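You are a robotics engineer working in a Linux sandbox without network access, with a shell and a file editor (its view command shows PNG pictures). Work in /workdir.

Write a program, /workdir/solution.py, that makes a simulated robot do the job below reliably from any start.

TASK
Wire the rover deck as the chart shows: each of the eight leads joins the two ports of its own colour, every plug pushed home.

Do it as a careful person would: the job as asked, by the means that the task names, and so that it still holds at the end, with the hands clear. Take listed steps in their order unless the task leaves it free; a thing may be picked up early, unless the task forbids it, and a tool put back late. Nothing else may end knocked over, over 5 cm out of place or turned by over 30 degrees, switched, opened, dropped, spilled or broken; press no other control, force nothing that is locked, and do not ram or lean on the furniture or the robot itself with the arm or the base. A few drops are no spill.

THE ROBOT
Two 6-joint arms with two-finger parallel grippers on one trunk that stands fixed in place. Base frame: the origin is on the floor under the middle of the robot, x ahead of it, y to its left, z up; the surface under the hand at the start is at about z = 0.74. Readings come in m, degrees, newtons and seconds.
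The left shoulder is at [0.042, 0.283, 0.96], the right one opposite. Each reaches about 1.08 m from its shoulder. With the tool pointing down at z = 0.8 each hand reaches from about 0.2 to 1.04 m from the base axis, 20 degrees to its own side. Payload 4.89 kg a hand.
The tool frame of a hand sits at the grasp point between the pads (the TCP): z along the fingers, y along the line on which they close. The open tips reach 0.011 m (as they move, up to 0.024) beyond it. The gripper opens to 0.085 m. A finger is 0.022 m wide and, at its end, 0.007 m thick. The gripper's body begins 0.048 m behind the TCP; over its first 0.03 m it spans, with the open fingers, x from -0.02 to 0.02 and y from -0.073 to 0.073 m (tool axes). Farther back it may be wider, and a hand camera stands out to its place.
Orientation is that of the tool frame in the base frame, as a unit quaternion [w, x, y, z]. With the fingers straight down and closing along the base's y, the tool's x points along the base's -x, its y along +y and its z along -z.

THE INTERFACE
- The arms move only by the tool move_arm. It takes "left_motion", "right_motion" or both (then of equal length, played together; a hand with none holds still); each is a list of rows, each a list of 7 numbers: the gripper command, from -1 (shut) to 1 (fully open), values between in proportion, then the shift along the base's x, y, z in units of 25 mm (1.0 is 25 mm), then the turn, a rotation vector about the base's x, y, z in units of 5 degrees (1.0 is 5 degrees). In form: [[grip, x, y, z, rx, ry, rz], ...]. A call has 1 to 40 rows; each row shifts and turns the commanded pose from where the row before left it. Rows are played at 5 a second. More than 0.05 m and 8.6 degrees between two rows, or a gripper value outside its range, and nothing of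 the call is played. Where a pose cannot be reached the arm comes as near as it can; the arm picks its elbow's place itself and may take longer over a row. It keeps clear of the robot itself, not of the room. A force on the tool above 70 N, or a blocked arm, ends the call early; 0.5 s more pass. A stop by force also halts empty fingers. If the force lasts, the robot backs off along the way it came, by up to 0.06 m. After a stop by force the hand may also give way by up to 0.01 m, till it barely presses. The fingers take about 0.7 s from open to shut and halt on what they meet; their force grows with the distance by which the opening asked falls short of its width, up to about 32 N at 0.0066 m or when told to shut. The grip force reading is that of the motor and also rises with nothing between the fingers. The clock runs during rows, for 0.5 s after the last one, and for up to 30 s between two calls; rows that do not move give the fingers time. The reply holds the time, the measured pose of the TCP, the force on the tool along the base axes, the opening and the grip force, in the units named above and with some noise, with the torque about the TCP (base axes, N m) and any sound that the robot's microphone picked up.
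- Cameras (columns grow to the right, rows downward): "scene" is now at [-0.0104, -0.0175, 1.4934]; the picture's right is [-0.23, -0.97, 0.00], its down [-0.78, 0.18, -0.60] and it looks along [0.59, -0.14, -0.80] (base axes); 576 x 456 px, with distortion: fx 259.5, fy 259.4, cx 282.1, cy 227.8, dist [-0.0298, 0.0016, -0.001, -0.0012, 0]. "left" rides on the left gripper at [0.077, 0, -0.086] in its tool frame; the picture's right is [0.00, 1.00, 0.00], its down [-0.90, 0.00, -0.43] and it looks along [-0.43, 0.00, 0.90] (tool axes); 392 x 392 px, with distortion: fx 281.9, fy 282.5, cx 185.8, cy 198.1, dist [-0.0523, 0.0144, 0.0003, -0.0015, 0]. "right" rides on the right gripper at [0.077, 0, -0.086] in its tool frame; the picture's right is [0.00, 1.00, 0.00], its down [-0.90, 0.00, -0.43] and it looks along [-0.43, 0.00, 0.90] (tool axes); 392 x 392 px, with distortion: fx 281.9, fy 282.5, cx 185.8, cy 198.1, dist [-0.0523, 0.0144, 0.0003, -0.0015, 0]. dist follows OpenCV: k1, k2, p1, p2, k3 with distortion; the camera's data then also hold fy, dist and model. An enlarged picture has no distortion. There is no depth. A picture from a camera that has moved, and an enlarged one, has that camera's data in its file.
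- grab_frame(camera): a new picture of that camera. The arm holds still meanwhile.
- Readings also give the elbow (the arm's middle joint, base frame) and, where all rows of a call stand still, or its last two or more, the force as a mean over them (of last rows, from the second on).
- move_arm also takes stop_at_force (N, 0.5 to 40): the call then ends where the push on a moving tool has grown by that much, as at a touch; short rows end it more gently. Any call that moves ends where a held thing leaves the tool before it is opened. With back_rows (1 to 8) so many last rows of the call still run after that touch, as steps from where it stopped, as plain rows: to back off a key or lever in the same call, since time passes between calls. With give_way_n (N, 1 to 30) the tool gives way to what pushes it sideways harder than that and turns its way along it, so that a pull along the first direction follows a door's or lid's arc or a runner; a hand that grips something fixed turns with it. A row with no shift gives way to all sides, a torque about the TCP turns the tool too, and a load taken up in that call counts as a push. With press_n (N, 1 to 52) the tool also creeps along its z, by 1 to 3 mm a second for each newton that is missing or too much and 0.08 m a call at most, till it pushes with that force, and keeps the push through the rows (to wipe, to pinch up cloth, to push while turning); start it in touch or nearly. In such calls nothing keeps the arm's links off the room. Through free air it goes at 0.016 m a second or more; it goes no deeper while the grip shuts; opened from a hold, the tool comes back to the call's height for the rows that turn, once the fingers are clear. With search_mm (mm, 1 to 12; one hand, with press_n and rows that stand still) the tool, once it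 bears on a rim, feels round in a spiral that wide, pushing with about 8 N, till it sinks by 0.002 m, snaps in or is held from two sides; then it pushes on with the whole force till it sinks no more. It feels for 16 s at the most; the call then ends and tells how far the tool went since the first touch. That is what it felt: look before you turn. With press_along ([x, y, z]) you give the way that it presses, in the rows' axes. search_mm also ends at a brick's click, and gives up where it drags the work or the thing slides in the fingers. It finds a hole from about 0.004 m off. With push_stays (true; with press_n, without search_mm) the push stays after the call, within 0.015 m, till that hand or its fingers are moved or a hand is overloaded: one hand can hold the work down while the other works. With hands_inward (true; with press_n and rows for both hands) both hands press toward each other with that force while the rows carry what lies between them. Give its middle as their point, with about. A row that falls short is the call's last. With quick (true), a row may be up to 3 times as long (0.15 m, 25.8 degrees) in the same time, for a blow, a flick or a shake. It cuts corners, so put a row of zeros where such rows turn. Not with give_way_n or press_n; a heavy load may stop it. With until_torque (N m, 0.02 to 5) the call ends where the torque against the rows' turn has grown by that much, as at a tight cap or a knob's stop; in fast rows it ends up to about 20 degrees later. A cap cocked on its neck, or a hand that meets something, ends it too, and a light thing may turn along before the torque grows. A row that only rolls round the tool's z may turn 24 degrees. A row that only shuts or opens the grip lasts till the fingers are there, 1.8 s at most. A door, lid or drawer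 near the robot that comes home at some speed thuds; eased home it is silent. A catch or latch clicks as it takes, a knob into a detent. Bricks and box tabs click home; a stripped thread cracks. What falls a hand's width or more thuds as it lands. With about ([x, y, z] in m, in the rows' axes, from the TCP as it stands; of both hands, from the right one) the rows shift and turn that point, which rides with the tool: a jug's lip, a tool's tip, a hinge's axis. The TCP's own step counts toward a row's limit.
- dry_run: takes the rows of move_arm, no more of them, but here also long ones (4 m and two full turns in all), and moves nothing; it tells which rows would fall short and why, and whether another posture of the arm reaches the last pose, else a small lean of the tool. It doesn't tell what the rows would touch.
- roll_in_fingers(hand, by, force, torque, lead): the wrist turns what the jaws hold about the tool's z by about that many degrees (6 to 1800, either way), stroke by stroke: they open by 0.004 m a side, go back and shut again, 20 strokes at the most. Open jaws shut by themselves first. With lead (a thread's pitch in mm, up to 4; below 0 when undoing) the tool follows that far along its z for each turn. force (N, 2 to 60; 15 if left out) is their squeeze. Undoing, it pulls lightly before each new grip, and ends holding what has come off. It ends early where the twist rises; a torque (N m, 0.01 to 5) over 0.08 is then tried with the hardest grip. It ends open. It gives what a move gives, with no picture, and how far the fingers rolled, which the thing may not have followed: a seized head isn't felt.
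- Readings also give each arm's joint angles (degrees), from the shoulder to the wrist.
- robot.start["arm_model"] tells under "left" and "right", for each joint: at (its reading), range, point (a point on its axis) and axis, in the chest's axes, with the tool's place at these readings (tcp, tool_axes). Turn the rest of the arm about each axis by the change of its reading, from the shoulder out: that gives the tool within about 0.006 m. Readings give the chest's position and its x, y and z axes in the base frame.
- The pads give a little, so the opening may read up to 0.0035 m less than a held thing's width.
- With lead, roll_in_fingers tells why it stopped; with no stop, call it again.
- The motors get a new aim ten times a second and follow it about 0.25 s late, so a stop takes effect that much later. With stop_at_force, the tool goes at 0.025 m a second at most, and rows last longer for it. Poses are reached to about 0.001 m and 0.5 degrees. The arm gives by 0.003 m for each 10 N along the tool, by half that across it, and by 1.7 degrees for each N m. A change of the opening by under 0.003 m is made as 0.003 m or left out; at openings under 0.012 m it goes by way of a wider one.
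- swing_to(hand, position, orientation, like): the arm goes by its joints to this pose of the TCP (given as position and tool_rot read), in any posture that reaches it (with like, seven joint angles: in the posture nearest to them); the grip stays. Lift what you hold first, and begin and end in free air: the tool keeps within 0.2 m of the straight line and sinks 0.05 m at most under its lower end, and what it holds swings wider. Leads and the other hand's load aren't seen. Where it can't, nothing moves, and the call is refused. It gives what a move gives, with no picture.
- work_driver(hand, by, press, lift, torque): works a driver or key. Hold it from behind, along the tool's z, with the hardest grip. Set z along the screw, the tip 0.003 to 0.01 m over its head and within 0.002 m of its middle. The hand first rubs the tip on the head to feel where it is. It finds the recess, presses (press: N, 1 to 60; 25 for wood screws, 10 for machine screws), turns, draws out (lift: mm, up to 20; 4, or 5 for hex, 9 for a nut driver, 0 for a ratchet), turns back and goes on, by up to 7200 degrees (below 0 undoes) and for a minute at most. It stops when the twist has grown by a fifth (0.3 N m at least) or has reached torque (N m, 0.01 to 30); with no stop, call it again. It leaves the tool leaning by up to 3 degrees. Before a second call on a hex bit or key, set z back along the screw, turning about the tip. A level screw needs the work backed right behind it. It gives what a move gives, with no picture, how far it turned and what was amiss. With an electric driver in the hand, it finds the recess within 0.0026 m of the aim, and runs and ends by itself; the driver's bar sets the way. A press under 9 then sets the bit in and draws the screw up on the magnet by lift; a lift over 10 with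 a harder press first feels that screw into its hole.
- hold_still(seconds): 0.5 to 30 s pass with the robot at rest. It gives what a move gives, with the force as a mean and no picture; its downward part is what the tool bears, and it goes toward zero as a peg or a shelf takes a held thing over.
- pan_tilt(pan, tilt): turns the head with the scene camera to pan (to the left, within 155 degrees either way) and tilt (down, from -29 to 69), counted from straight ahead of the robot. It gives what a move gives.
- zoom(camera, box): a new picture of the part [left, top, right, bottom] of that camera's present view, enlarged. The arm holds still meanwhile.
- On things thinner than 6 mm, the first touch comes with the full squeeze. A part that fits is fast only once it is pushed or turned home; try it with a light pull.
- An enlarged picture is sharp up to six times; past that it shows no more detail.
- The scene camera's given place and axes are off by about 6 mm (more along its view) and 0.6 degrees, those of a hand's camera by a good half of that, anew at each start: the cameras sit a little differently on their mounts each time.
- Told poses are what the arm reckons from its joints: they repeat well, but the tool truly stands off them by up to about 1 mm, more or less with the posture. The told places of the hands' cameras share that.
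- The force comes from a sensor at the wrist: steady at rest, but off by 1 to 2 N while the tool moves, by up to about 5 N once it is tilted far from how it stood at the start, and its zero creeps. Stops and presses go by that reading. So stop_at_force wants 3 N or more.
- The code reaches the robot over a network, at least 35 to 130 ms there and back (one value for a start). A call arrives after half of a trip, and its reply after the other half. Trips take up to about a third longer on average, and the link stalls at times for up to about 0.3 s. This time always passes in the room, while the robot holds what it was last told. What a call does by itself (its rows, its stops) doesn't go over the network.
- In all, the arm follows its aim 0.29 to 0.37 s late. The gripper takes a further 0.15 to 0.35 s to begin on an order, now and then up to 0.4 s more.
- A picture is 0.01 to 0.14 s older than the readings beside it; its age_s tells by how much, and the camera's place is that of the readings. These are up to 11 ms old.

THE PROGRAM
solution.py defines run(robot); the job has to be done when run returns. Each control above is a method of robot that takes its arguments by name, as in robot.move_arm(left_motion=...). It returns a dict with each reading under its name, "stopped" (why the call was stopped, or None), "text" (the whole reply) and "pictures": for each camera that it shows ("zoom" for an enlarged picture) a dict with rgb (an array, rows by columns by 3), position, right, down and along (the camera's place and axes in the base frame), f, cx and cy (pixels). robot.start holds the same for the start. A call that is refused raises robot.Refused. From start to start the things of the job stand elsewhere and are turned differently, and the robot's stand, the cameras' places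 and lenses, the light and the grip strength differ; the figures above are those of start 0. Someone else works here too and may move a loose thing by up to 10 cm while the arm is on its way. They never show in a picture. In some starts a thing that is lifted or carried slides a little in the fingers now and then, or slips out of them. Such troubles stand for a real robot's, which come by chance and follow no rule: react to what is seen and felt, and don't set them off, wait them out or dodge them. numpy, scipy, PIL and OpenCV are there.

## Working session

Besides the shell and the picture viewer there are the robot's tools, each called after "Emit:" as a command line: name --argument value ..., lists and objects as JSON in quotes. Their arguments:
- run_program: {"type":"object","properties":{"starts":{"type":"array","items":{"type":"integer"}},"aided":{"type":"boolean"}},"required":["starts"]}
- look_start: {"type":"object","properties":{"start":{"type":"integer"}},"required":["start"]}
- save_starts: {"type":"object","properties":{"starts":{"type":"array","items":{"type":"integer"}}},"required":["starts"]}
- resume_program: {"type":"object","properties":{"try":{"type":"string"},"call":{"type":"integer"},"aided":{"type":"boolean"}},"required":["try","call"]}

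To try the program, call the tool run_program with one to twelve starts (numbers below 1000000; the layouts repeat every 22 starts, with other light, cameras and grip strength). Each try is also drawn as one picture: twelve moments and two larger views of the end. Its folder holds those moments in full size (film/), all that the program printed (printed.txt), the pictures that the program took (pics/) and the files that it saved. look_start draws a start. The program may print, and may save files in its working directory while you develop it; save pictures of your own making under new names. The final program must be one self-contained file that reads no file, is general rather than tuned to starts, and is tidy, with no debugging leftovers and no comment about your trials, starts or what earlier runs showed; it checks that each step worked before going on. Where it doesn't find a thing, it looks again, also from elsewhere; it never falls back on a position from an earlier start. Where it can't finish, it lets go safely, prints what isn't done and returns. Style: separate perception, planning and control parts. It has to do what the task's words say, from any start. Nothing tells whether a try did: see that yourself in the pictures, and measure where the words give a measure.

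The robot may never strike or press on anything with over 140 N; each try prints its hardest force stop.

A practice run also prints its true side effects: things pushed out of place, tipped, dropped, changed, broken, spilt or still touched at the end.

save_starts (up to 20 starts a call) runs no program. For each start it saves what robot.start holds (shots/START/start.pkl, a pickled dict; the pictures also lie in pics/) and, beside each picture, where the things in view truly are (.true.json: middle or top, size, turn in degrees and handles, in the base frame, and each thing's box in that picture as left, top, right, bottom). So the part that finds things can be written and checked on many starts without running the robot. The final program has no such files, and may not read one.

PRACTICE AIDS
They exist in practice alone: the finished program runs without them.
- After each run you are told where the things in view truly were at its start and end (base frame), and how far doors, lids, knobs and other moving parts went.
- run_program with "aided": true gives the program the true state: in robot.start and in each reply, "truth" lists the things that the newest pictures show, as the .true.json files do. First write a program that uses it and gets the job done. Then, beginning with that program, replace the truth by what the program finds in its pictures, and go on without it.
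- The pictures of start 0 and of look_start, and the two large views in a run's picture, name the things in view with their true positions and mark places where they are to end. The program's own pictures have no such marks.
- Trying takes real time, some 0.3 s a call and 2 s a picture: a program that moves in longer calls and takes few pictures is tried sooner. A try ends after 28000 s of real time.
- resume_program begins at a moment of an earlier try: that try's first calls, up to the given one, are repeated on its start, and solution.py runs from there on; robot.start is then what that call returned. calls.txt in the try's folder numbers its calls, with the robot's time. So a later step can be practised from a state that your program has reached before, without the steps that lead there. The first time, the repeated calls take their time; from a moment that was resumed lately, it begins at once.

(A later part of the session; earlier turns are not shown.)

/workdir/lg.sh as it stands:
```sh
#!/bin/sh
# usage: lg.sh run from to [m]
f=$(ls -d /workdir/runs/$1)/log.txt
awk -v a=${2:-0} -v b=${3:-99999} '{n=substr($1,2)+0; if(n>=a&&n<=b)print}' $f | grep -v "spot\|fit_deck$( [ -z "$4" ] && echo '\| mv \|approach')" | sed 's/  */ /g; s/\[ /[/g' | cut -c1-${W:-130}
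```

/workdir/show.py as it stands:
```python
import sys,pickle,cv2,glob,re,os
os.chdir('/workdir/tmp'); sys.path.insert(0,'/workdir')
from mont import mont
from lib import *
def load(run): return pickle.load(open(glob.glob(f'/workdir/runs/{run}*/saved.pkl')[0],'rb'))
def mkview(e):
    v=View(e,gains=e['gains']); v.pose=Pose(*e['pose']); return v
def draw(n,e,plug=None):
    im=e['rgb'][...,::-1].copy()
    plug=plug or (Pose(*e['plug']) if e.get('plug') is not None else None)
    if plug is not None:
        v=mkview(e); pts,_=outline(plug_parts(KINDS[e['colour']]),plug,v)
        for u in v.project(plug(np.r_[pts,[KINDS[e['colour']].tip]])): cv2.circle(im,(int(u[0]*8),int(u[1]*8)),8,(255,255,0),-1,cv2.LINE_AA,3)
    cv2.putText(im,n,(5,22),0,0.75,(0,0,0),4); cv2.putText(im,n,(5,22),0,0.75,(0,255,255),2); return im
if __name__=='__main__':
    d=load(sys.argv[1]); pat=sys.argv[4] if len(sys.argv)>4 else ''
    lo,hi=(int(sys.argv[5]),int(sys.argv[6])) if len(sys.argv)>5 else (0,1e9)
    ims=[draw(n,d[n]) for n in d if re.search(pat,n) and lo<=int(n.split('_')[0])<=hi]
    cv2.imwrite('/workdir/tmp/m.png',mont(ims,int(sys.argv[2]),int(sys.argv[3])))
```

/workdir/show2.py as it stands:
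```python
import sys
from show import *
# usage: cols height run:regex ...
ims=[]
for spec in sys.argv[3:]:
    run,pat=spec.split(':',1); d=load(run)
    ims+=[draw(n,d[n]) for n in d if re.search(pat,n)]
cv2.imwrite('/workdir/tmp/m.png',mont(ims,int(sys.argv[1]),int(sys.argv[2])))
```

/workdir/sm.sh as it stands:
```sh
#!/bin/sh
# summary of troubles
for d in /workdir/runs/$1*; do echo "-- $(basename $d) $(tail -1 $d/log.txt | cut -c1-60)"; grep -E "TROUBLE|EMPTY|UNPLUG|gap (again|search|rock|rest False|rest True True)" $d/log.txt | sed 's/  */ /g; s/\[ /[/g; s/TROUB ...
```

Emit:
run_program --starts '[3000,3001,3002,3004,3005,3006,3007,3008,3010,3017,3019,3021]' --aided false

```text
start 3000: the program ran to its end; ended at 1072 s after 547 calls; force stops 0; side effects: none; picture: runs/034_start3000/film.png
truly, at the start (base frame, m): red lead middle [0.416, 0.423, 0.743]; red plug middle [0.293, 0.426, 0.746], turned -90.0 degrees; red plug middle [0.54, 0.425, 0.746], turned -90.0 degrees; orange lead middle [0.434, 0.361, 0.743]; orange plug middle [0.311, 0.366, 0.746], turned -91.0 degrees; orange plug middle [0.558, 0.36, 0.746], turned -91.0 degrees; yellow lead middle [0.445, 0.324, 0.743]; yellow plug middle [0.321, 0.326, 0.746], turned -90.0 degrees; yellow plug middle [0.569, 0.325, 0.746], turned -90.0 degrees; green lead middle [0.447, 0.287, 0.743]; green plug middle [0.323, 0.294, 0.746], turned -92.0 degrees; green plug middle [0.57, 0.286, 0.746], turned -92.0 degrees; blue lead middle [0.445, -0.119, 0.743]; blue plug middle [0.321, -0.12, 0.746], turned -91.0 degrees; blue plug middle [0.569, -0.123, 0.746], turned -91.0 degrees; white lead middle [0.552, -0.16, 0.743]
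truly, at the end (base frame, m): red lead middle [0.523, 0.193, 0.871]; red plug middle [0.479, 0.215, 0.808], turned -89.0 degrees; red plug middle [0.559, 0.21, 0.814], turned -106.0 degrees; orange lead middle [0.449, 0.153, 0.848]; orange plug middle [0.479, 0.175, 0.808], turned -88.0 degrees; orange plug middle [0.405, 0.101, 0.808], turned -30.0 degrees; yellow lead middle [0.499, 0.087, 0.865]; yellow plug middle [0.479, 0.135, 0.808], turned 1.0 degrees; yellow plug middle [0.479, 0.061, 0.81], turned 0.0 degrees; green lead middle [0.369, 0.157, 0.851]; green plug middle [0.371, 0.167, 0.816], turned -60.0 degrees; green plug middle [0.364, 0.101, 0.808], turned 0.0 degrees; blue lead middle [0.378, -0.006, 0.858]; blue plug middle [0.371, -0.017, 0.816], turned -136.0 degrees; blue plug middle [0.364, 0.049, 0.808], turned -180.0 degrees; white lead middle [0.457, 0.014, 0.849]
All eight leads are plugged in.

start 3001: the program ran to its end; ended at 1059 s after 565 calls; force stops 0; side effects: none; picture: runs/034_start3001/film.png
truly, at the start (base frame, m): red lead middle [0.671, 0.39, 0.743]; red plug middle [0.547, 0.389, 0.746], turned -88.0 degrees; red plug middle [0.794, 0.396, 0.746], turned -88.0 degrees; orange lead middle [0.702, 0.319, 0.743]; orange plug middle [0.578, 0.322, 0.746], turned -90.0 degrees; orange plug middle [0.826, 0.32, 0.746], turned -90.0 degrees; yellow lead middle [0.599, 0.273, 0.743]; yellow plug middle [0.476, 0.268, 0.746], turned -87.0 degrees; yellow plug middle [0.723, 0.282, 0.746], turned -87.0 degrees; green lead middle [0.569, 0.219, 0.743]; green plug middle [0.445, 0.212, 0.746], turned -86.0 degrees; green plug middle [0.692, 0.231, 0.746], turned -86.0 degrees; blue lead middle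 [0.672, -0.215, 0.743]; blue plug middle [0.548, -0.208, 0.746], turned -94.0 degrees; blue plug middle [0.795, -0.227, 0.746], turned -94.0 degrees; white lead middle [0.607, -0.27, 0.743]
truly, at the end (base frame, m): red lead middle [0.67, 0.134, 0.841]; red plug middle [0.63, 0.165, 0.808], turned -89.0 degrees; red plug middle [0.709, 0.16, 0.814], turned -105.0 degrees; orange lead middle [0.6, 0.103, 0.848]; orange plug middle [0.63, 0.125, 0.808], turned -90.0 degrees; orange plug middle [0.555, 0.051, 0.808], turned -30.0 degrees; yellow lead middle [0.648, 0.04, 0.867]; yellow plug middle [0.629, 0.085, 0.808], turned 0.0 degrees; yellow plug middle [0.629, 0.011, 0.81], turned 14.0 degrees; green lead middle [0.518, 0.107, 0.846]; green plug middle [0.521, 0.117, 0.816], turned -59.0 degrees; green plug middle [0.514, 0.051, 0.808], turned 0.0 degrees; blue lead middle [0.529, -0.053, 0.866]; blue plug middle [0.521, -0.067, 0.816], turned -136.0 degrees; blue plug middle [0.514, -0.001, 0.808], turned 120.0 degrees; white lead middle [0.608, -0.034, 0.85]
The pink lead: the fingers did not shut on what they were to take.
All eight leads are plugged in.

start 3002: the program ran to its end; ended at 1045 s after 558 calls; force stops 0; side effects: none; picture: runs/034_start3002/film.png
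truly, at the start (base frame, m): red lead middle [0.466, 0.325, 0.743]; red plug middle [0.343, 0.317, 0.746], turned -85.0 degrees; red plug middle [0.59, 0.338, 0.746], turned -85.0 degrees; orange lead middle [0.57, 0.279, 0.743]; orange plug middle [0.451, 0.246, 0.746], turned -74.0 degrees; orange plug middle [0.688, 0.317, 0.746], turned -74.0 degrees; yellow lead middle [0.498, 0.257, 0.743]; yellow plug middle [0.374, 0.264, 0.746], turned -91.0 degrees; yellow plug middle [0.621, 0.252, 0.746], turned -93.0 degrees; green lead middle [0.479, 0.216, 0.743]; green plug middle [0.356, 0.231, 0.746], turned -96.0 degrees; green plug middle [0.603, 0.207, 0.746], turned -96.0 degrees; blue lead middle [0.481, -0.219, 0.743]; blue plug middle [0.357, -0.214, 0.746], turned -93.0 degrees; blue plug middle [0.604, -0.229, 0.746], turned -93.0 degrees; white lead middle [0.476, -0.263, 0.743]
truly, at the end (base frame, m): red lead middle [0.569, 0.084, 0.853]; red plug middle [0.529, 0.115, 0.808], turned -90.0 degrees; red plug middle [0.609, 0.11, 0.814], turned -105.0 degrees; orange lead middle [0.499, 0.053, 0.837]; orange plug middle [0.53, 0.075, 0.808], turned -90.0 degrees; orange plug middle [0.455, 0.001, 0.808], turned -31.0 degrees; yellow lead middle [0.539, 0.004, 0.875]; yellow plug middle [0.529, 0.035, 0.808], turned 0.0 degrees; yellow plug middle [0.529, -0.039, 0.81], turned 90.0 degrees; green lead middle [0.418, 0.058, 0.846]; green plug middle [0.421, 0.067, 0.816], turned -59.0 degrees; green plug middle [0.414, 0.001, 0.808], turned 1.0 degrees; blue lead middle [0.425, -0.108, 0.855]; blue plug middle [0.421, -0.117, 0.816], turned -136.0 degrees; blue plug middle [0.415, -0.051, 0.808], turned -180.0 degrees; white lead middle [0.504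, -0.087, 0.855]
All eight leads are plugged in.

start 3004: the program ran to its end; ended at 874 s after 469 calls; force stops 0; side effects: none; picture: runs/034_start3004/film.png
truly, at the start (base frame, m): red lead middle [0.577, 0.221, 0.743]; red plug middle [0.456, 0.242, 0.746], turned -99.0 degrees; red plug middle [0.7, 0.204, 0.746], turned -99.0 degrees; orange lead middle [0.627, 0.158, 0.743]; orange plug middle [0.503, 0.151, 0.746], turned -86.0 degrees; orange plug middle [0.75, 0.169, 0.746], turned -86.0 degrees; yellow lead middle [0.462, 0.216, 0.743]; yellow plug middle [0.344, 0.252, 0.746], turned -106.0 degrees; yellow plug middle [0.582, 0.184, 0.746], turned -106.0 degrees; green lead middle [0.554, 0.127, 0.743]; green plug middle [0.43, 0.13, 0.746], turned -90.0 degrees; green plug middle [0.678, 0.129, 0.746], turned -90.0 degrees; blue lead middle [0.504, -0.294, 0.743]; blue plug middle [0.38, -0.297, 0.746], turned -89.0 degrees; blue plug middle [0.628, -0.295, 0.746], turned -89.0 degrees; white lead middle [0.505, -0.328, 0.743]
truly, at the end (base frame, m): red lead middle [0.569, 0.033, 0.851]; red plug middle [0.529, 0.065, 0.808], turned -90.0 degrees; red plug middle [0.609, 0.06, 0.814], turned -105.0 degrees; orange lead middle [0.498, 0.004, 0.845]; orange plug middle [0.529, 0.025, 0.808], turned -90.0 degrees; orange plug middle [0.455, -0.049, 0.808], turned -30.0 degrees; yellow lead middle [0.536, -0.043, 0.875]; yellow plug middle [0.529, -0.015, 0.808], turned 1.0 degrees; yellow plug middle [0.529, -0.089, 0.81], turned 91.0 degrees; green lead middle [0.431, -0.02, 0.875]; green plug middle [0.421, 0.017, 0.816], turned -29.0 degrees; green plug middle [0.414, -0.049, 0.808], turned 2.0 degrees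; blue lead middle [0.43, -0.149, 0.867]; blue plug middle [0.421, -0.167, 0.816], turned -137.0 degrees; blue plug middle [0.414, -0.101, 0.808], turned 180.0 degrees; white lead middle [0.505, -0.136, 0.853]
All eight leads are plugged in.

start 3005: the program ran to its end; ended at 1016 s after 547 calls; force stops 0; side effects: none; picture: runs/034_start3005/film.png
truly, at the start (base frame, m): red lead middle [0.629, 0.283, 0.743]; red plug middle [0.512, 0.322, 0.746], turned -107.0 degrees; red plug middle [0.748, 0.249, 0.746], turned -107.0 degrees; orange lead middle [0.538, 0.315, 0.743]; orange plug middle [0.415, 0.3, 0.746], turned -82.0 degrees; orange plug middle [0.66, 0.335, 0.746], turned -82.0 degrees; yellow lead middle [0.562, 0.237, 0.743]; yellow plug middle [0.439, 0.229, 0.746], turned -85.0 degrees; yellow plug middle [0.685, 0.25, 0.746], turned -85.0 degrees; green lead middle [0.544, 0.177, 0.743]; green plug middle [0.42, 0.179, 0.746], turned -90.0 degrees; green plug middle [0.667, 0.18, 0.746], turned -90.0 degrees; blue lead middle [0.628, -0.259, 0.743]; blue plug middle [0.51, -0.222, 0.746], turned -109.0 degrees; blue plug middle [0.744, -0.3, 0.746], turned -109.0 degrees; white lead middle [0.535, -0.298, 0.743]
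truly, at the end (base frame, m): red lead middle [0.618, 0.084, 0.847]; red plug middle [0.578, 0.115, 0.808], turned -90.0 degrees; red plug middle [0.659, 0.11, 0.814], turned -104.0 degrees; orange lead middle [0.547, 0.053, 0.84]; orange plug middle [0.579, 0.075, 0.808], turned -90.0 degrees; orange plug middle [0.505, 0.001, 0.808], turned -31.0 degrees; yellow lead middle [0.595, -0.006, 0.871]; yellow plug middle [0.579, 0.035, 0.808], turned 0.0 degrees; yellow plug middle [0.579, -0.039, 0.81], turned 0.0 degrees; green lead middle [0.467, 0.057, 0.846]; green plug middle [0.471, 0.067, 0.816], turned -59.0 degrees; green plug middle [0.464, 0.001, 0.808], turned 1.0 degrees; blue lead middle [0.481, -0.102, 0.863]; blue plug middle [0.471, -0.117, 0.816], turned -135.0 degrees; blue plug middle [0.464, -0.051, 0.808], turned -180.0 degrees; white lead middle [0.556, -0.088, 0.846]
All eight leads are plugged in.

start 3006: the program ran to its end; ended at 1230 s after 651 calls; force stops 1, the hardest at 70 N; side effects: none; picture: runs/034_start3006/film.png
truly, at the start (base frame, m): red lead middle [0.749, 0.243, 0.743]; red plug middle [0.626, 0.252, 0.746], turned -93.0 degrees; red plug middle [0.873, 0.238, 0.746], turned -93.0 degrees; orange lead middle [0.618, 0.223, 0.743]; orange plug middle [0.494, 0.227, 0.746], turned -91.0 degrees; orange plug middle [0.741, 0.223, 0.746], turned -91.0 degrees; yellow lead middle [0.623, 0.162, 0.743]; yellow plug middle [0.499, 0.166, 0.746], turned -90.0 degrees; yellow plug middle [0.746, 0.163, 0.746], turned -90.0 degrees; green lead middle [0.645, 0.12, 0.743]; green plug middle [0.521, 0.123, 0.746], turned -90.0 degrees; green plug middle [0.769, 0.122, 0.746], turned -90.0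 degrees; blue lead middle [0.683, -0.289, 0.743]; blue plug middle [0.559, -0.291, 0.746], turned -90.0 degrees; blue plug middle [0.807, -0.292, 0.746], turned -90.0 degrees; white lead middle [0.657, -0.373, 0.743]
truly, at the end (base frame, m): red lead middle [0.722, 0.033, 0.844]; red plug middle [0.68, 0.065, 0.808], turned -90.0 degrees; red plug middle [0.759, 0.06, 0.814], turned -91.0 degrees; orange lead middle [0.648, 0.002, 0.838]; orange plug middle [0.679, 0.025, 0.808], turned -90.0 degrees; orange plug middle [0.605, -0.049, 0.808], turned -30.0 degrees; yellow lead middle [0.679, -0.04, 0.874]; yellow plug middle [0.679, -0.015, 0.808], turned 1.0 degrees; yellow plug middle [0.679, -0.089, 0.81], turned 104.0 degrees; green lead middle [0.567, 0.008, 0.845]; green plug middle [0.571, 0.017, 0.816], turned -61.0 degrees; green plug middle [0.564, -0.049, 0.808], turned -1.0 degrees; blue lead middle [0.577, -0.156, 0.859]; blue plug middle [0.571, -0.166, 0.816], turned -136.0 degrees; blue plug middle [0.564, -0.101, 0.808], turned 165.0 degrees; white lead middle [0.651, -0.134, 0.843]
The purple lead: the lead slipped out of the fingers.
The purple lead: the lead slipped out of the fingers.
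The white lead: the plug sits badly in the fingers.
All eight leads are plugged in.

start 3007: the program ran to its end; ended at 979 s after 491 calls; force stops 0; side effects: none; picture: runs/034_start3007/film.png
truly, at the start (base frame, m): red lead middle [0.623, 0.358, 0.743]; red plug middle [0.499, 0.357, 0.746], turned -88.0 degrees; red plug middle [0.747, 0.364, 0.746], turned -88.0 degrees; orange lead middle [0.669, 0.302, 0.743]; orange plug middle [0.546, 0.315, 0.746], turned -94.0 degrees; orange plug middle [0.793, 0.295, 0.746], turned -93.0 degrees; yellow lead middle [0.578, 0.3, 0.743]; yellow plug middle [0.456, 0.324, 0.746], turned -102.0 degrees; yellow plug middle [0.701, 0.287, 0.746], turned -96.0 degrees; green lead middle [0.572, 0.247, 0.743]; green plug middle [0.449, 0.264, 0.746], turned -97.0 degrees; green plug middle [0.695, 0.234, 0.746], turned -97.0 degrees; blue lead middle [0.628, -0.181, 0.743]; blue plug middle [0.504, -0.189, 0.746], turned -87.0 degrees; blue plug middle [0.752, -0.178, 0.746], turned -87.0 degrees; white lead middle [0.641, -0.243, 0.743]
truly, at the end (base frame, m): red lead middle [0.669, 0.134, 0.842]; red plug middle [0.629, 0.165, 0.808], turned -90.0 degrees; red plug middle [0.709, 0.16, 0.814], turned -105.0 degrees; orange lead middle [0.597, 0.103, 0.842]; orange plug middle [0.629, 0.125, 0.808], turned -89.0 degrees; orange plug middle [0.555, 0.051, 0.808], turned -30.0 degrees; yellow lead middle [0.641, 0.053, 0.875]; yellow plug middle [0.629, 0.085, 0.808], turned 0.0 degrees; yellow plug middle [0.629, 0.011, 0.81], turned 105.0 degrees; green lead middle [0.531, 0.082, 0.875]; green plug middle [0.521, 0.117, 0.816], turned -30.0 degrees; green plug middle [0.514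, 0.051, 0.808], turned 0.0 degrees; blue lead middle [0.532, -0.052, 0.863]; blue plug middle [0.521, -0.067, 0.816], turned -138.0 degrees; blue plug middle [0.514, -0.001, 0.808], turned -179.0 degrees; white lead middle [0.607, -0.036, 0.849]
All eight leads are plugged in.

start 3008: the program ran to its end; ended at 950 s after 499 calls; force stops 0; side effects: none; picture: runs/034_start3008/film.png
truly, at the start (base frame, m): red lead middle [0.522, 0.332, 0.743]; red plug middle [0.398, 0.331, 0.746], turned -89.0 degrees; red plug middle [0.646, 0.337, 0.746], turned -89.0 degrees; orange lead middle [0.546, 0.271, 0.743]; orange plug middle [0.423, 0.287, 0.746], turned -96.0 degrees; orange plug middle [0.669, 0.259, 0.746], turned -96.0 degrees; yellow lead middle [0.635, 0.203, 0.746]; yellow plug middle [0.514, 0.179, 0.746], turned -69.0 degrees; yellow plug middle [0.758, 0.211, 0.746], turned -90.0 degrees; green lead middle [0.513, 0.215, 0.743]; green plug middle [0.393, 0.245, 0.746], turned -103.0 degrees; green plug middle [0.634, 0.189, 0.746], turned -103.0 degrees; blue lead middle [0.635, -0.252, 0.743]; blue plug middle [0.514, -0.227, 0.746], turned -103.0 degrees; blue plug middle [0.755, -0.282, 0.746], turned -103.0 degrees; white lead middle [0.526, -0.265, 0.743]
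truly, at the end (base frame, m): red lead middle [0.619, 0.084, 0.842]; red plug middle [0.579, 0.115, 0.808], turned -90.0 degrees; red plug middle [0.659, 0.11, 0.814], turned -105.0 degrees; orange lead middle [0.548, 0.053, 0.84]; orange plug middle [0.58, 0.075, 0.808], turned -89.0 degrees; orange plug middle [0.505, 0.001, 0.808], turned -30.0 degrees; yellow lead middle [0.587, 0.007, 0.875]; yellow plug middle [0.579, 0.035, 0.808], turned 1.0 degrees; yellow plug middle [0.579, -0.039, 0.81], turned 90.0 degrees; green lead middle [0.468, 0.057, 0.846]; green plug middle [0.471, 0.067, 0.816], turned -60.0 degrees; green plug middle [0.464, 0.001, 0.808], turned 0.0 degrees; blue lead middle [0.479, -0.104, 0.866]; blue plug middle [0.471, -0.117, 0.816], turned -137.0 degrees; blue plug middle [0.464, -0.051, 0.808], turned 121.0 degrees; white lead middle [0.557, -0.088, 0.843]
All eight leads are plugged in.

start 3010: the program ran to its end; ended at 1019 s after 536 calls; force stops 0; side effects: none; picture: runs/034_start3010/film.png
truly, at the start (base frame, m): red lead middle [0.578, 0.275, 0.743]; red plug middle [0.455, 0.264, 0.746], turned -84.0 degrees; red plug middle [0.701, 0.291, 0.746], turned -84.0 degrees; orange lead middle [0.721, 0.215, 0.743]; orange plug middle [0.598, 0.216, 0.746], turned -89.0 degrees; orange plug middle [0.845, 0.219, 0.746], turned -89.0 degrees; yellow lead middle [0.63, 0.198, 0.743]; yellow plug middle [0.507, 0.205, 0.746], turned -92.0 degrees; yellow plug middle [0.754, 0.196, 0.746], turned -92.0 degrees; green lead middle [0.583, 0.145, 0.743]; green plug middle [0.459, 0.14, 0.746], turned -87.0 degrees; green plug middle [0.706, 0.154, 0.746], turned -87.0 degrees; blue lead middle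 [0.601, -0.293, 0.743]; blue plug middle [0.477, -0.29, 0.746], turned -92.0 degrees; blue plug middle [0.724, -0.3, 0.746], turned -92.0 degrees; white lead middle [0.565, -0.363, 0.743]
truly, at the end (base frame, m): red lead middle [0.671, 0.034, 0.841]; red plug middle [0.629, 0.065, 0.808], turned -90.0 degrees; red plug middle [0.709, 0.06, 0.814], turned -90.0 degrees; orange lead middle [0.599, 0.004, 0.848]; orange plug middle [0.629, 0.025, 0.808], turned -90.0 degrees; orange plug middle [0.555, -0.049, 0.808], turned -31.0 degrees; yellow lead middle [0.645, -0.057, 0.87]; yellow plug middle [0.629, -0.015, 0.808], turned -1.0 degrees; yellow plug middle [0.629, -0.089, 0.81], turned 1.0 degrees; green lead middle [0.526, -0.02, 0.875]; green plug middle [0.514, -0.049, 0.808], turned 179.0 degrees; green plug middle [0.521, 0.017, 0.816], turned 135.0 degrees; blue lead middle [0.529, -0.155, 0.864]; blue plug middle [0.521, -0.167, 0.816], turned -135.0 degrees; blue plug middle [0.514, -0.101, 0.808], turned 121.0 degrees; white lead middle [0.608, -0.138, 0.845]
All eight leads are plugged in.

start 3017: the program ran to its end; ended at 976 s after 519 calls; force stops 0; side effects: none; picture: runs/034_start3017/film.png
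truly, at the start (base frame, m): red lead middle [0.673, 0.177, 0.743]; red plug middle [0.563, 0.232, 0.746], turned -115.0 degrees; red plug middle [0.786, 0.126, 0.746], turned -115.0 degrees; orange lead middle [0.569, 0.19, 0.744]; orange plug middle [0.445, 0.191, 0.746], turned -89.0 degrees; orange plug middle [0.693, 0.195, 0.746], turned -88.0 degrees; yellow lead middle [0.516, 0.156, 0.743]; yellow plug middle [0.392, 0.163, 0.746], turned -92.0 degrees; yellow plug middle [0.639, 0.154, 0.746], turned -92.0 degrees; green lead middle [0.562, 0.098, 0.743]; green plug middle [0.439, 0.086, 0.746], turned -83.0 degrees; green plug middle [0.684, 0.115, 0.746], turned -83.0 degrees; blue lead middle [0.566, -0.324, 0.743]; blue plug middle [0.442, -0.325, 0.746], turned -91.0 degrees; blue plug middle [0.689, -0.329, 0.746], turned -91.0 degrees; white lead middle [0.549, -0.372, 0.743]
truly, at the end (base frame, m): red lead middle [0.619, -0.016, 0.84]; red plug middle [0.579, 0.015, 0.808], turned -89.0 degrees; red plug middle [0.659, 0.01, 0.814], turned -106.0 degrees; orange lead middle [0.549, -0.047, 0.837]; orange plug middle [0.579, -0.025, 0.808], turned -90.0 degrees; orange plug middle [0.505, -0.099, 0.808], turned -31.0 degrees; yellow lead middle [0.596, -0.107, 0.869]; yellow plug middle [0.579, -0.065, 0.808], turned 0.0 degrees; yellow plug middle [0.579, -0.139, 0.81], turned 0.0 degrees; green lead middle [0.469, -0.041, 0.846]; green plug middle [0.464, -0.099, 0.808], turned 180.0 degrees; green plug middle [0.471, -0.033, 0.816], turned 120.0 degrees; blue lead middle [0.474, -0.208, 0.861]; blue plug middle [0.471, -0.217, 0.816], turned -135.0 degrees; blue plug middle [0.464, -0.151, 0.808], turned 120.0 degrees; white lead middle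 [0.56, -0.184, 0.851]
All eight leads are plugged in.

start 3019: the program ran to its end; ended at 998 s after 535 calls; force stops 0; side effects: none; picture: runs/034_start3019/film.png
truly, at the start (base frame, m): red lead middle [0.589, 0.37, 0.743]; red plug middle [0.466, 0.369, 0.746], turned -89.0 degrees; red plug middle [0.713, 0.375, 0.746], turned -89.0 degrees; orange lead middle [0.663, 0.291, 0.743]; orange plug middle [0.54, 0.305, 0.746], turned -95.0 degrees; orange plug middle [0.787, 0.285, 0.746], turned -93.0 degrees; yellow lead middle [0.592, 0.283, 0.743]; yellow plug middle [0.47, 0.301, 0.746], turned -97.0 degrees; yellow plug middle [0.716, 0.272, 0.746], turned -95.0 degrees; green lead middle [0.526, 0.239, 0.743]; green plug middle [0.403, 0.225, 0.746], turned -82.0 degrees; green plug middle [0.649, 0.257, 0.746], turned -82.0 degrees; blue lead middle [0.531, -0.175, 0.743]; blue plug middle [0.407, -0.176, 0.746], turned -91.0 degrees; blue plug middle [0.655, -0.179, 0.746], turned -91.0 degrees; white lead middle [0.568, -0.216, 0.743]
truly, at the end (base frame, m): red lead middle [0.62, 0.134, 0.856]; red plug middle [0.579, 0.165, 0.808], turned -90.0 degrees; red plug middle [0.659, 0.16, 0.814], turned -104.0 degrees; orange lead middle [0.549, 0.103, 0.852]; orange plug middle [0.579, 0.125, 0.808], turned -89.0 degrees; orange plug middle [0.505, 0.051, 0.808], turned -29.0 degrees; yellow lead middle [0.588, 0.052, 0.876]; yellow plug middle [0.579, 0.085, 0.808], turned 0.0 degrees; yellow plug middle [0.579, 0.011, 0.81], turned 105.0 degrees; green lead middle [0.468, 0.108, 0.846]; green plug middle [0.471, 0.117, 0.816], turned -59.0 degrees; green plug middle [0.464, 0.051, 0.808], turned 0.0 degrees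; blue lead middle [0.478, -0.054, 0.865]; blue plug middle [0.471, -0.067, 0.816], turned -134.0 degrees; blue plug middle [0.464, -0.001, 0.808], turned 120.0 degrees; white lead middle [0.558, -0.035, 0.849]
All eight leads are plugged in.

start 3021: the program ran to its end; ended at 1030 s after 561 calls; force stops 0; side effects: none; picture: runs/034_start3021/film.png
truly, at the start (base frame, m): red lead middle [0.681, 0.365, 0.743]; red plug middle [0.557, 0.372, 0.746], turned -90.0 degrees; red plug middle [0.804, 0.364, 0.746], turned -91.0 degrees; orange lead middle [0.579, 0.362, 0.745]; orange plug middle [0.457, 0.349, 0.746], turned -84.0 degrees; orange plug middle [0.702, 0.379, 0.746], turned -86.0 degrees; yellow lead middle [0.542, 0.279, 0.743]; yellow plug middle [0.418, 0.287, 0.746], turned -93.0 degrees; yellow plug middle [0.666, 0.275, 0.746], turned -93.0 degrees; green lead middle [0.521, 0.229, 0.743]; green plug middle [0.398, 0.225, 0.746], turned -87.0 degrees; green plug middle [0.645, 0.237, 0.746], turned -87.0 degrees; blue lead middle [0.574, -0.182, 0.743]; blue plug middle [0.45, -0.18, 0.746], turned -92.0 degrees; blue plug middle [0.697, -0.189, 0.746], turned -92.0 degrees; white lead middle [0.578, -0.255, 0.744]
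truly, at the end (base frame, m): red lead middle [0.618, 0.133, 0.853]; red plug middle [0.579, 0.165, 0.808], turned -89.0 degrees; red plug middle [0.659, 0.16, 0.814], turned -105.0 degrees; orange lead middle [0.547, 0.103, 0.84]; orange plug middle [0.579, 0.125, 0.808], turned -89.0 degrees; orange plug middle [0.505, 0.051, 0.808], turned -30.0 degrees; yellow lead middle [0.597, 0.043, 0.87]; yellow plug middle [0.579, 0.085, 0.808], turned 0.0 degrees; yellow plug middle [0.579, 0.011, 0.81], turned 15.0 degrees; green lead middle [0.468, 0.107, 0.847]; green plug middle [0.471, 0.117, 0.816], turned -59.0 degrees; green plug middle [0.464, 0.051, 0.808], turned -1.0 degrees; blue lead middle [0.475, -0.056, 0.862]; blue plug middle [0.471, -0.067, 0.816], turned -134.0 degrees; blue plug middle [0.464, -0.001, 0.808], turned 121.0 degrees; white lead middle [0.557, -0.036, 0.849]
All eight leads are plugged in.
```

```bash
cd /workdir; W=70 ./sm.sh 034 12 | grep -v "gap" | sed 's/real time.*//'; python3 pushes.py 034 v 2>/dev/null | head -n -6
```

```text
-- 034_start3000 [547] 
-- 034_start3001 [565] 
[229] T pink the fingers did not shut on what they were to take
-- 034_start3002 [558] 
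-- 034_start3004 [469] 
-- 034_start3005 [547] 
-- 034_start3006 [651] 
[116] T purple the lead slipped out of the fingers
[165] T purple the lead slipped out of the fingers
[272] T white the plug sits badly in the fingers
-- 034_start3007 [491] 
-- 034_start3008 [499] 
-- 034_start3010 [536] 
-- 034_start3017 [519] 
-- 034_start3019 [535] 
-- 034_start3021 [561] 
193 pushes 181 plain
barrel 119 of 120 touch [ 5.8  7.2  8.3  9.4 10.6] end [-1.9 -0.1  0.7  1.4 10.3] travel [0.1 6.6 7.5 8.7 9.7]
flat 46 of 48 touch [ 6.2  6.3  8.4  9.7 10.1] end [-2.1  0.2  0.7  1.6  9.7] travel [0.  5.9 7.6 8.4 8.9]
white 16 of 25 touch [ 7.6  8.  11.8 13.2 13.3] end [0.5 0.8 1.5 2.2 2.4] travel [ 6.2  6.7 10.  11.8 12.7]
3002 [161] white0 12.5 c(-6.6,27.7) a48 r0 s0/37 | to(-0.2,15.1) pl(0.0,15.0) ag(-3.0,15.0) pl(-3.1,15.0) ag(-0.0,14.9) se(3.0,3.1) ro(0.7,0.1)* | 
3002 [203] white1 11.9 c(-3.2,22.7) a41 r45 s0/27 | to(-0.9,14.9) pl(-0.9,15.0) ag(-3.2,14.7) pl(-3.3,14.6) ag(0.4,14.9) se(2.4,1.3)* | 
3004 [213] pink0 16.8 c(-3.5,27.3) a53 r0 s0/32 | to(-0.7,9.1) pl(-1.1,4.4) ro(-1.3,0.3)* | 
3005 [176] white0 12.1 c(-3.4,25.9) a48 r0 s0/24 | to(-0.4,14.4) pl(0.1,5.6) ro(-1.9,1.2)* | 
3006 [253] white1 12.1 c(-5.5,18.3) a35 r0 s0/6 | to(-0.3,16.7) pl(-2.1,15.6) ag(-1.3,15.6) pl(-2.6,14.8) ag(1.4,14.4) se(-5.4,9.1) ro(-3.9,1.6) ro(-3.6,-1.1) | c(-4.9,17.5) a41 r0 s0/16
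3006 [464] orange0 12.1 c(-2.7,24.0) a45 r0 s0/51 | to(-1.7,10.7) pl(-1.7,10.5) ag(-1.3,10.6) pl(-1.8,10.4) ag(0.1,7.8) se(0.3,1.1)* | 
3008 [161] white0 12.0 c(-5.4,26.1) a45 r0 s0/38 | to(-0.0,13.8) pl(-0.7,5.1) ro(-0.5,-1.8)* | 
3008 [193] white1 12.0 c(-3.6,22.4) a35 r0 s0/24 | to(-0.8,10.5) pl(-0.9,4.7) ro(-1.4,0.2)* | 
3017 [149] white0 12.0 c(-3.5,25.9) a42 r0 s0/28 | to(-0.9,12.3) pl(-1.1,5.3) ro(-1.2,-0.9)* | 
3017 [178] white1 12.0 c(1.3,21.0) a35 r0 s0/14 | to(-1.7,12.1) pl(-1.4,6.3) ro(-0.6,-0.8)* | 
3021 [149] white0 12.0 c(-3.1,23.7) a48 r0 s0/26 | to(-0.4,14.7) pl(-0.7,14.6) ag(-2.7,14.7) pl(-2.6,14.5) ag(-0.6,14.7) se(1.5,0.7)* | 
3021 [265] pink1 10.0 c(-0.7,26.0) a58 r90 s0/38 | to(-0.8,8.5) pl(-0.6,8.2) ag(-2.9,8.5) pl(-2.8,8.3) ag(0.6,7.6) se(1.1,-0.3)* | 
```

```bash
cd /workdir && grep -n "70\b.*N\|above\|overload\|blocked" runs/034_start3006/log.txt | head -3 | cut -c1-220; W=120 ./lg.sh 034_start3006 74 300 | grep -v "support\|gap\|cover" | head -60
```

```text
134:[115]    mv r 205.0 2 [ 605.4 -361.7  766.8] [-11.  50.   1.] F [0.6 1.8 7.3] w 19.1   row 1 (right hand): the force on the tool passed its limit at 70 N (the readings are from after the stop)
[80] ==== PLUG purple [0, 1] 150.5
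[90] located purple [47.4 -331.2 4.4] yaw 176 pitch -1 roll 2 0.814
[90] grasp inf None cable 7
[96] located purple [295.6 -341. 3.6] yaw -3 pitch -0 roll 1 0.859
[96] grasp inf None cable 8
[96] pinch c(25.0,20.6) a90 r-0 13 [-4.0, 0.0, 0.0] [-25. 43.3 0. ]
[112] located purple [21.2 -285.2 4. ] yaw 168 pitch -3 roll 0 0.827
[112] grasp 2.348 ('c(-5.8,25.1) a40 r0', 29, [-12.0, 50.0, 0.0]) cable 7
[116] TROUBLE purple the lead slipped out of the fingers
[118] ==== PLUG purple [0, 1] 212.0
[128] located purple [10.4 -282.1 3.9] yaw 166 pitch -1 roll 1 0.817
[128] grasp 6.298 ('c(-7.2,26.2) a40 r0', 29, [-15.0, 50.0, 0.0]) cable 8
[134] located purple [251.8 -336.6 3.1] yaw -1 pitch -1 roll 2 0.844
[134] grasp inf None cable 6
[141] measured c(-7.2,26.2) a40 r0 -> c(-7.0,27.6) a43 r0 [0.0 48.0]
[141] insertion cable 270 lean 180
[150] ==== PLUG purple [1] 274.6
[160] located purple [140.3 -230.3 13.3] yaw -100 pitch 17 roll -108 0.821
[160] grasp -5.645 ('c(-4.7,25.6) a45 r90', 17, [66.0, 25.0, -19.0]) cable 7
[165] TROUBLE purple the lead slipped out of the fingers
[167] ==== PLUG purple [1] 301.7
[177] located purple [145.6 -234.5 16. ] yaw -101 pitch 41 roll 31 0.823
[177] grasp 3.507 ('c(-3.6,20.9) a30 r0', 29, [107.0, 13.0, 24.0]) cable 8
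[184] measured c(-3.6,20.9) a30 r0 -> c(-3.2,21.2) a33 r0 [0.0 26.8]
[184] insertion cable -157 lean 180
[194] ==== PLUG white [0, 1] 350.1
[204] located white [-28.7 -247.7 4.7] yaw 171 pitch -0 roll -1 0.667
[204] grasp 2.073 ('c(-3.7,24.5) a45 r0', 20, [-9.0, 45.0, 0.0]) cable 7
[211] measured c(-3.7,24.5) a45 r0 -> c(-4.3,25.3) a42 r0 [0.0 27.1]
[211] insertion cable 240 lean 180
[220] ==== PLUG white [1] 409.0
[230] located white [-3.1 -123.4 50.6] yaw 90 pitch 7 roll -38 0.507
[236] located white [65.2 -205.1 16.1] yaw -136 pitch 37 roll 20 0.873
[236] grasp 1.088 ('c(-2.9,21.6) a35 r0', 24, [60.0, 16.0, 16.0]) cable 9
[243] measured c(-2.9,21.6) a35 r0 -> c(-2.9,21.6) a38 r0 [0.0 8.9]
[246] measured c(-2.9,21.6) a35 r0 -> c(-2.9,21.6) a38 r0 [0.0 8.2]
[249] measured c(-2.9,21.6) a35 r0 -> c(-5.5,18.3) a35 r0 [0.0 6.4]
[249] insertion cable -21 lean 165
[272] measured c(-2.9,21.6) a38 r0 -> c(-4.9,17.5) a41 r0 [0.0 16.8]
[272] insertion cable -21 lean None
[272] TROUBLE white the plug sits badly in the fingers
[272] put_down
[276] ==== PLUG white [1] 515.1
[286] located white [-3.3 -123.6 50.8] yaw 91 pitch 5 roll -37 0.5
[292] located white [73.8 -195.9 15.3] yaw -50 pitch 39 roll 19 0.722
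[292] grasp 9.949 ('c(-4.7,24.1) a40 r-60', 27, [99.0, 3.0, -31.0]) cable 9
[299] measured c(-4.7,24.1) a40 r-90 -> c(-5.1,23.8) a43 r-90 [0.0 22.5]
[299] insertion cable -21 lean 165
```

```bash
cd /workdir && W=190 ./lg.sh 034_start3006 113 118 m | grep mv;  W=190 ./lg.sh 034_start3006 161 165 m | grep mv; python3 - <<'EOF'
import glob,re,numpy as np
# forces after closing grips
R=[]
for f in glob.glob('/workdir/runs/03[234]*/log.txt'):
    L=open(f).read().split('\n'); g=''
    for i,l in enumerate(L):
        if '] grasp' in l and 'None' not in l: g=l
        if '] pinch' in l: g=l
        if ' mv ' in l and re.search(r' w [\d.]+ s ',L[i-1]) and re.search(r'mv . [\d.]+ 2 ',l):
            F=lambda s: np.array(re.search(r'F \[(.*?)\]',s).group(1).split(),float)
            R.append((round(np.linalg.norm(F(l)-F(L[i-1])),1),f[14:-8],l.split()[0],re.search(r'c\(.*?\) a\S+ r[-\d]+',g).group(0)))
R.sort(reverse=True); print(len(R),R[:8])
EOF
python3 show2.py 6 290 '034_start3006:(112_close|128_close)' '034_start3006:(243|246|249)_m'
```

```text
[113] mv r 201.8 11 [606.2 -361.7 794.6] [-12. 50. 0.] F [-0.4 2.6 2.9] w 29.3 
[114] mv r 203.9 7 [605.1 -361.8 765.6] [-12. 50. 0.] F [-0.1 2.9 2.8] w 29.3 s 
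[115] mv r 205.0 2 [605.4 -361.7 766.8] [-11. 50. 1.] F [0.6 1.8 7.3] w 19.1 row 1 (right hand): the force on the tool passed its limit at 70 N (the readings are from after the stop)
[116] mv r 208.4 13 [680.5 -326.7 1030.5] [-12. 50. -0.] F [-0.3 2.7 2.9] w 0.0 
[117] mv r 209.9 2 [680.6 -326.7 1030.4] [-12. 50. -0.] F [-0.1 2.6 2.7] w 7.9 
[118] mv r 212.0 7 [718.4 -336. 1132. ] [-12. 25. -0.] F [-1. 1.7 1.5] w 7.9 
[161] mv r 291.5 19 [696.2 -292.5 805.9] [66. 26. -19.] F [-2.2 -0.2 -1.2] w 16.7 
[162] mv r 293.8 8 [704.7 -296.2 777.1] [66. 25. -19.] F [-2.3 -0.1 -1. ] w 16.7 s 
[163] mv r 295.3 2 [704.6 -296.2 777.1] [66. 25. -19.] F [-2.1 -0.3 -0.5] w 9.9 
[164] mv r 297.2 6 [695.7 -255.8 889.2] [66. 25. -19.] F [-2. -0.5 -1.3] w 10.3 
[165] mv r 298.0 11 [697.3 -255.9 888.8] [67. 25. -18.] F [-2.2 -0.4 -1.2] w 0.0 ['thud'] row 1 (right hand): the held thing left the tool
850 [(np.float64(8.0), '034_start3001', '[227]', 'c(-25.0,23.2) a-90 r-170'), (np.float64(6.6), '033_start2013', '[172]', 'c(-5.6,23.4) a35 r60'), (np.float64(6.2), '033_start11009', '[227]', 'c(-25.0,23.4) a-90 r-170'), (np.float64(5.6), '034_start3008', '[294]', 'c(-6.0,26.9) a45 r15'), (np.float64(4.8), '034_start3002', '[152]', 'c(-6.0,26.9) a45 r-15'), (np.float64(4.8), '032_start1333', '[288]', 'c(-6.0,26.9) a45 r15'), (np.float64(4.7), '034_start3008', '[152]', 'c(-6.0,26.9) a45 r-15'), (np.float64(4.7), '034_start3006', '[115]', 'c(-5.8,25.1) a40 r0')]
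```

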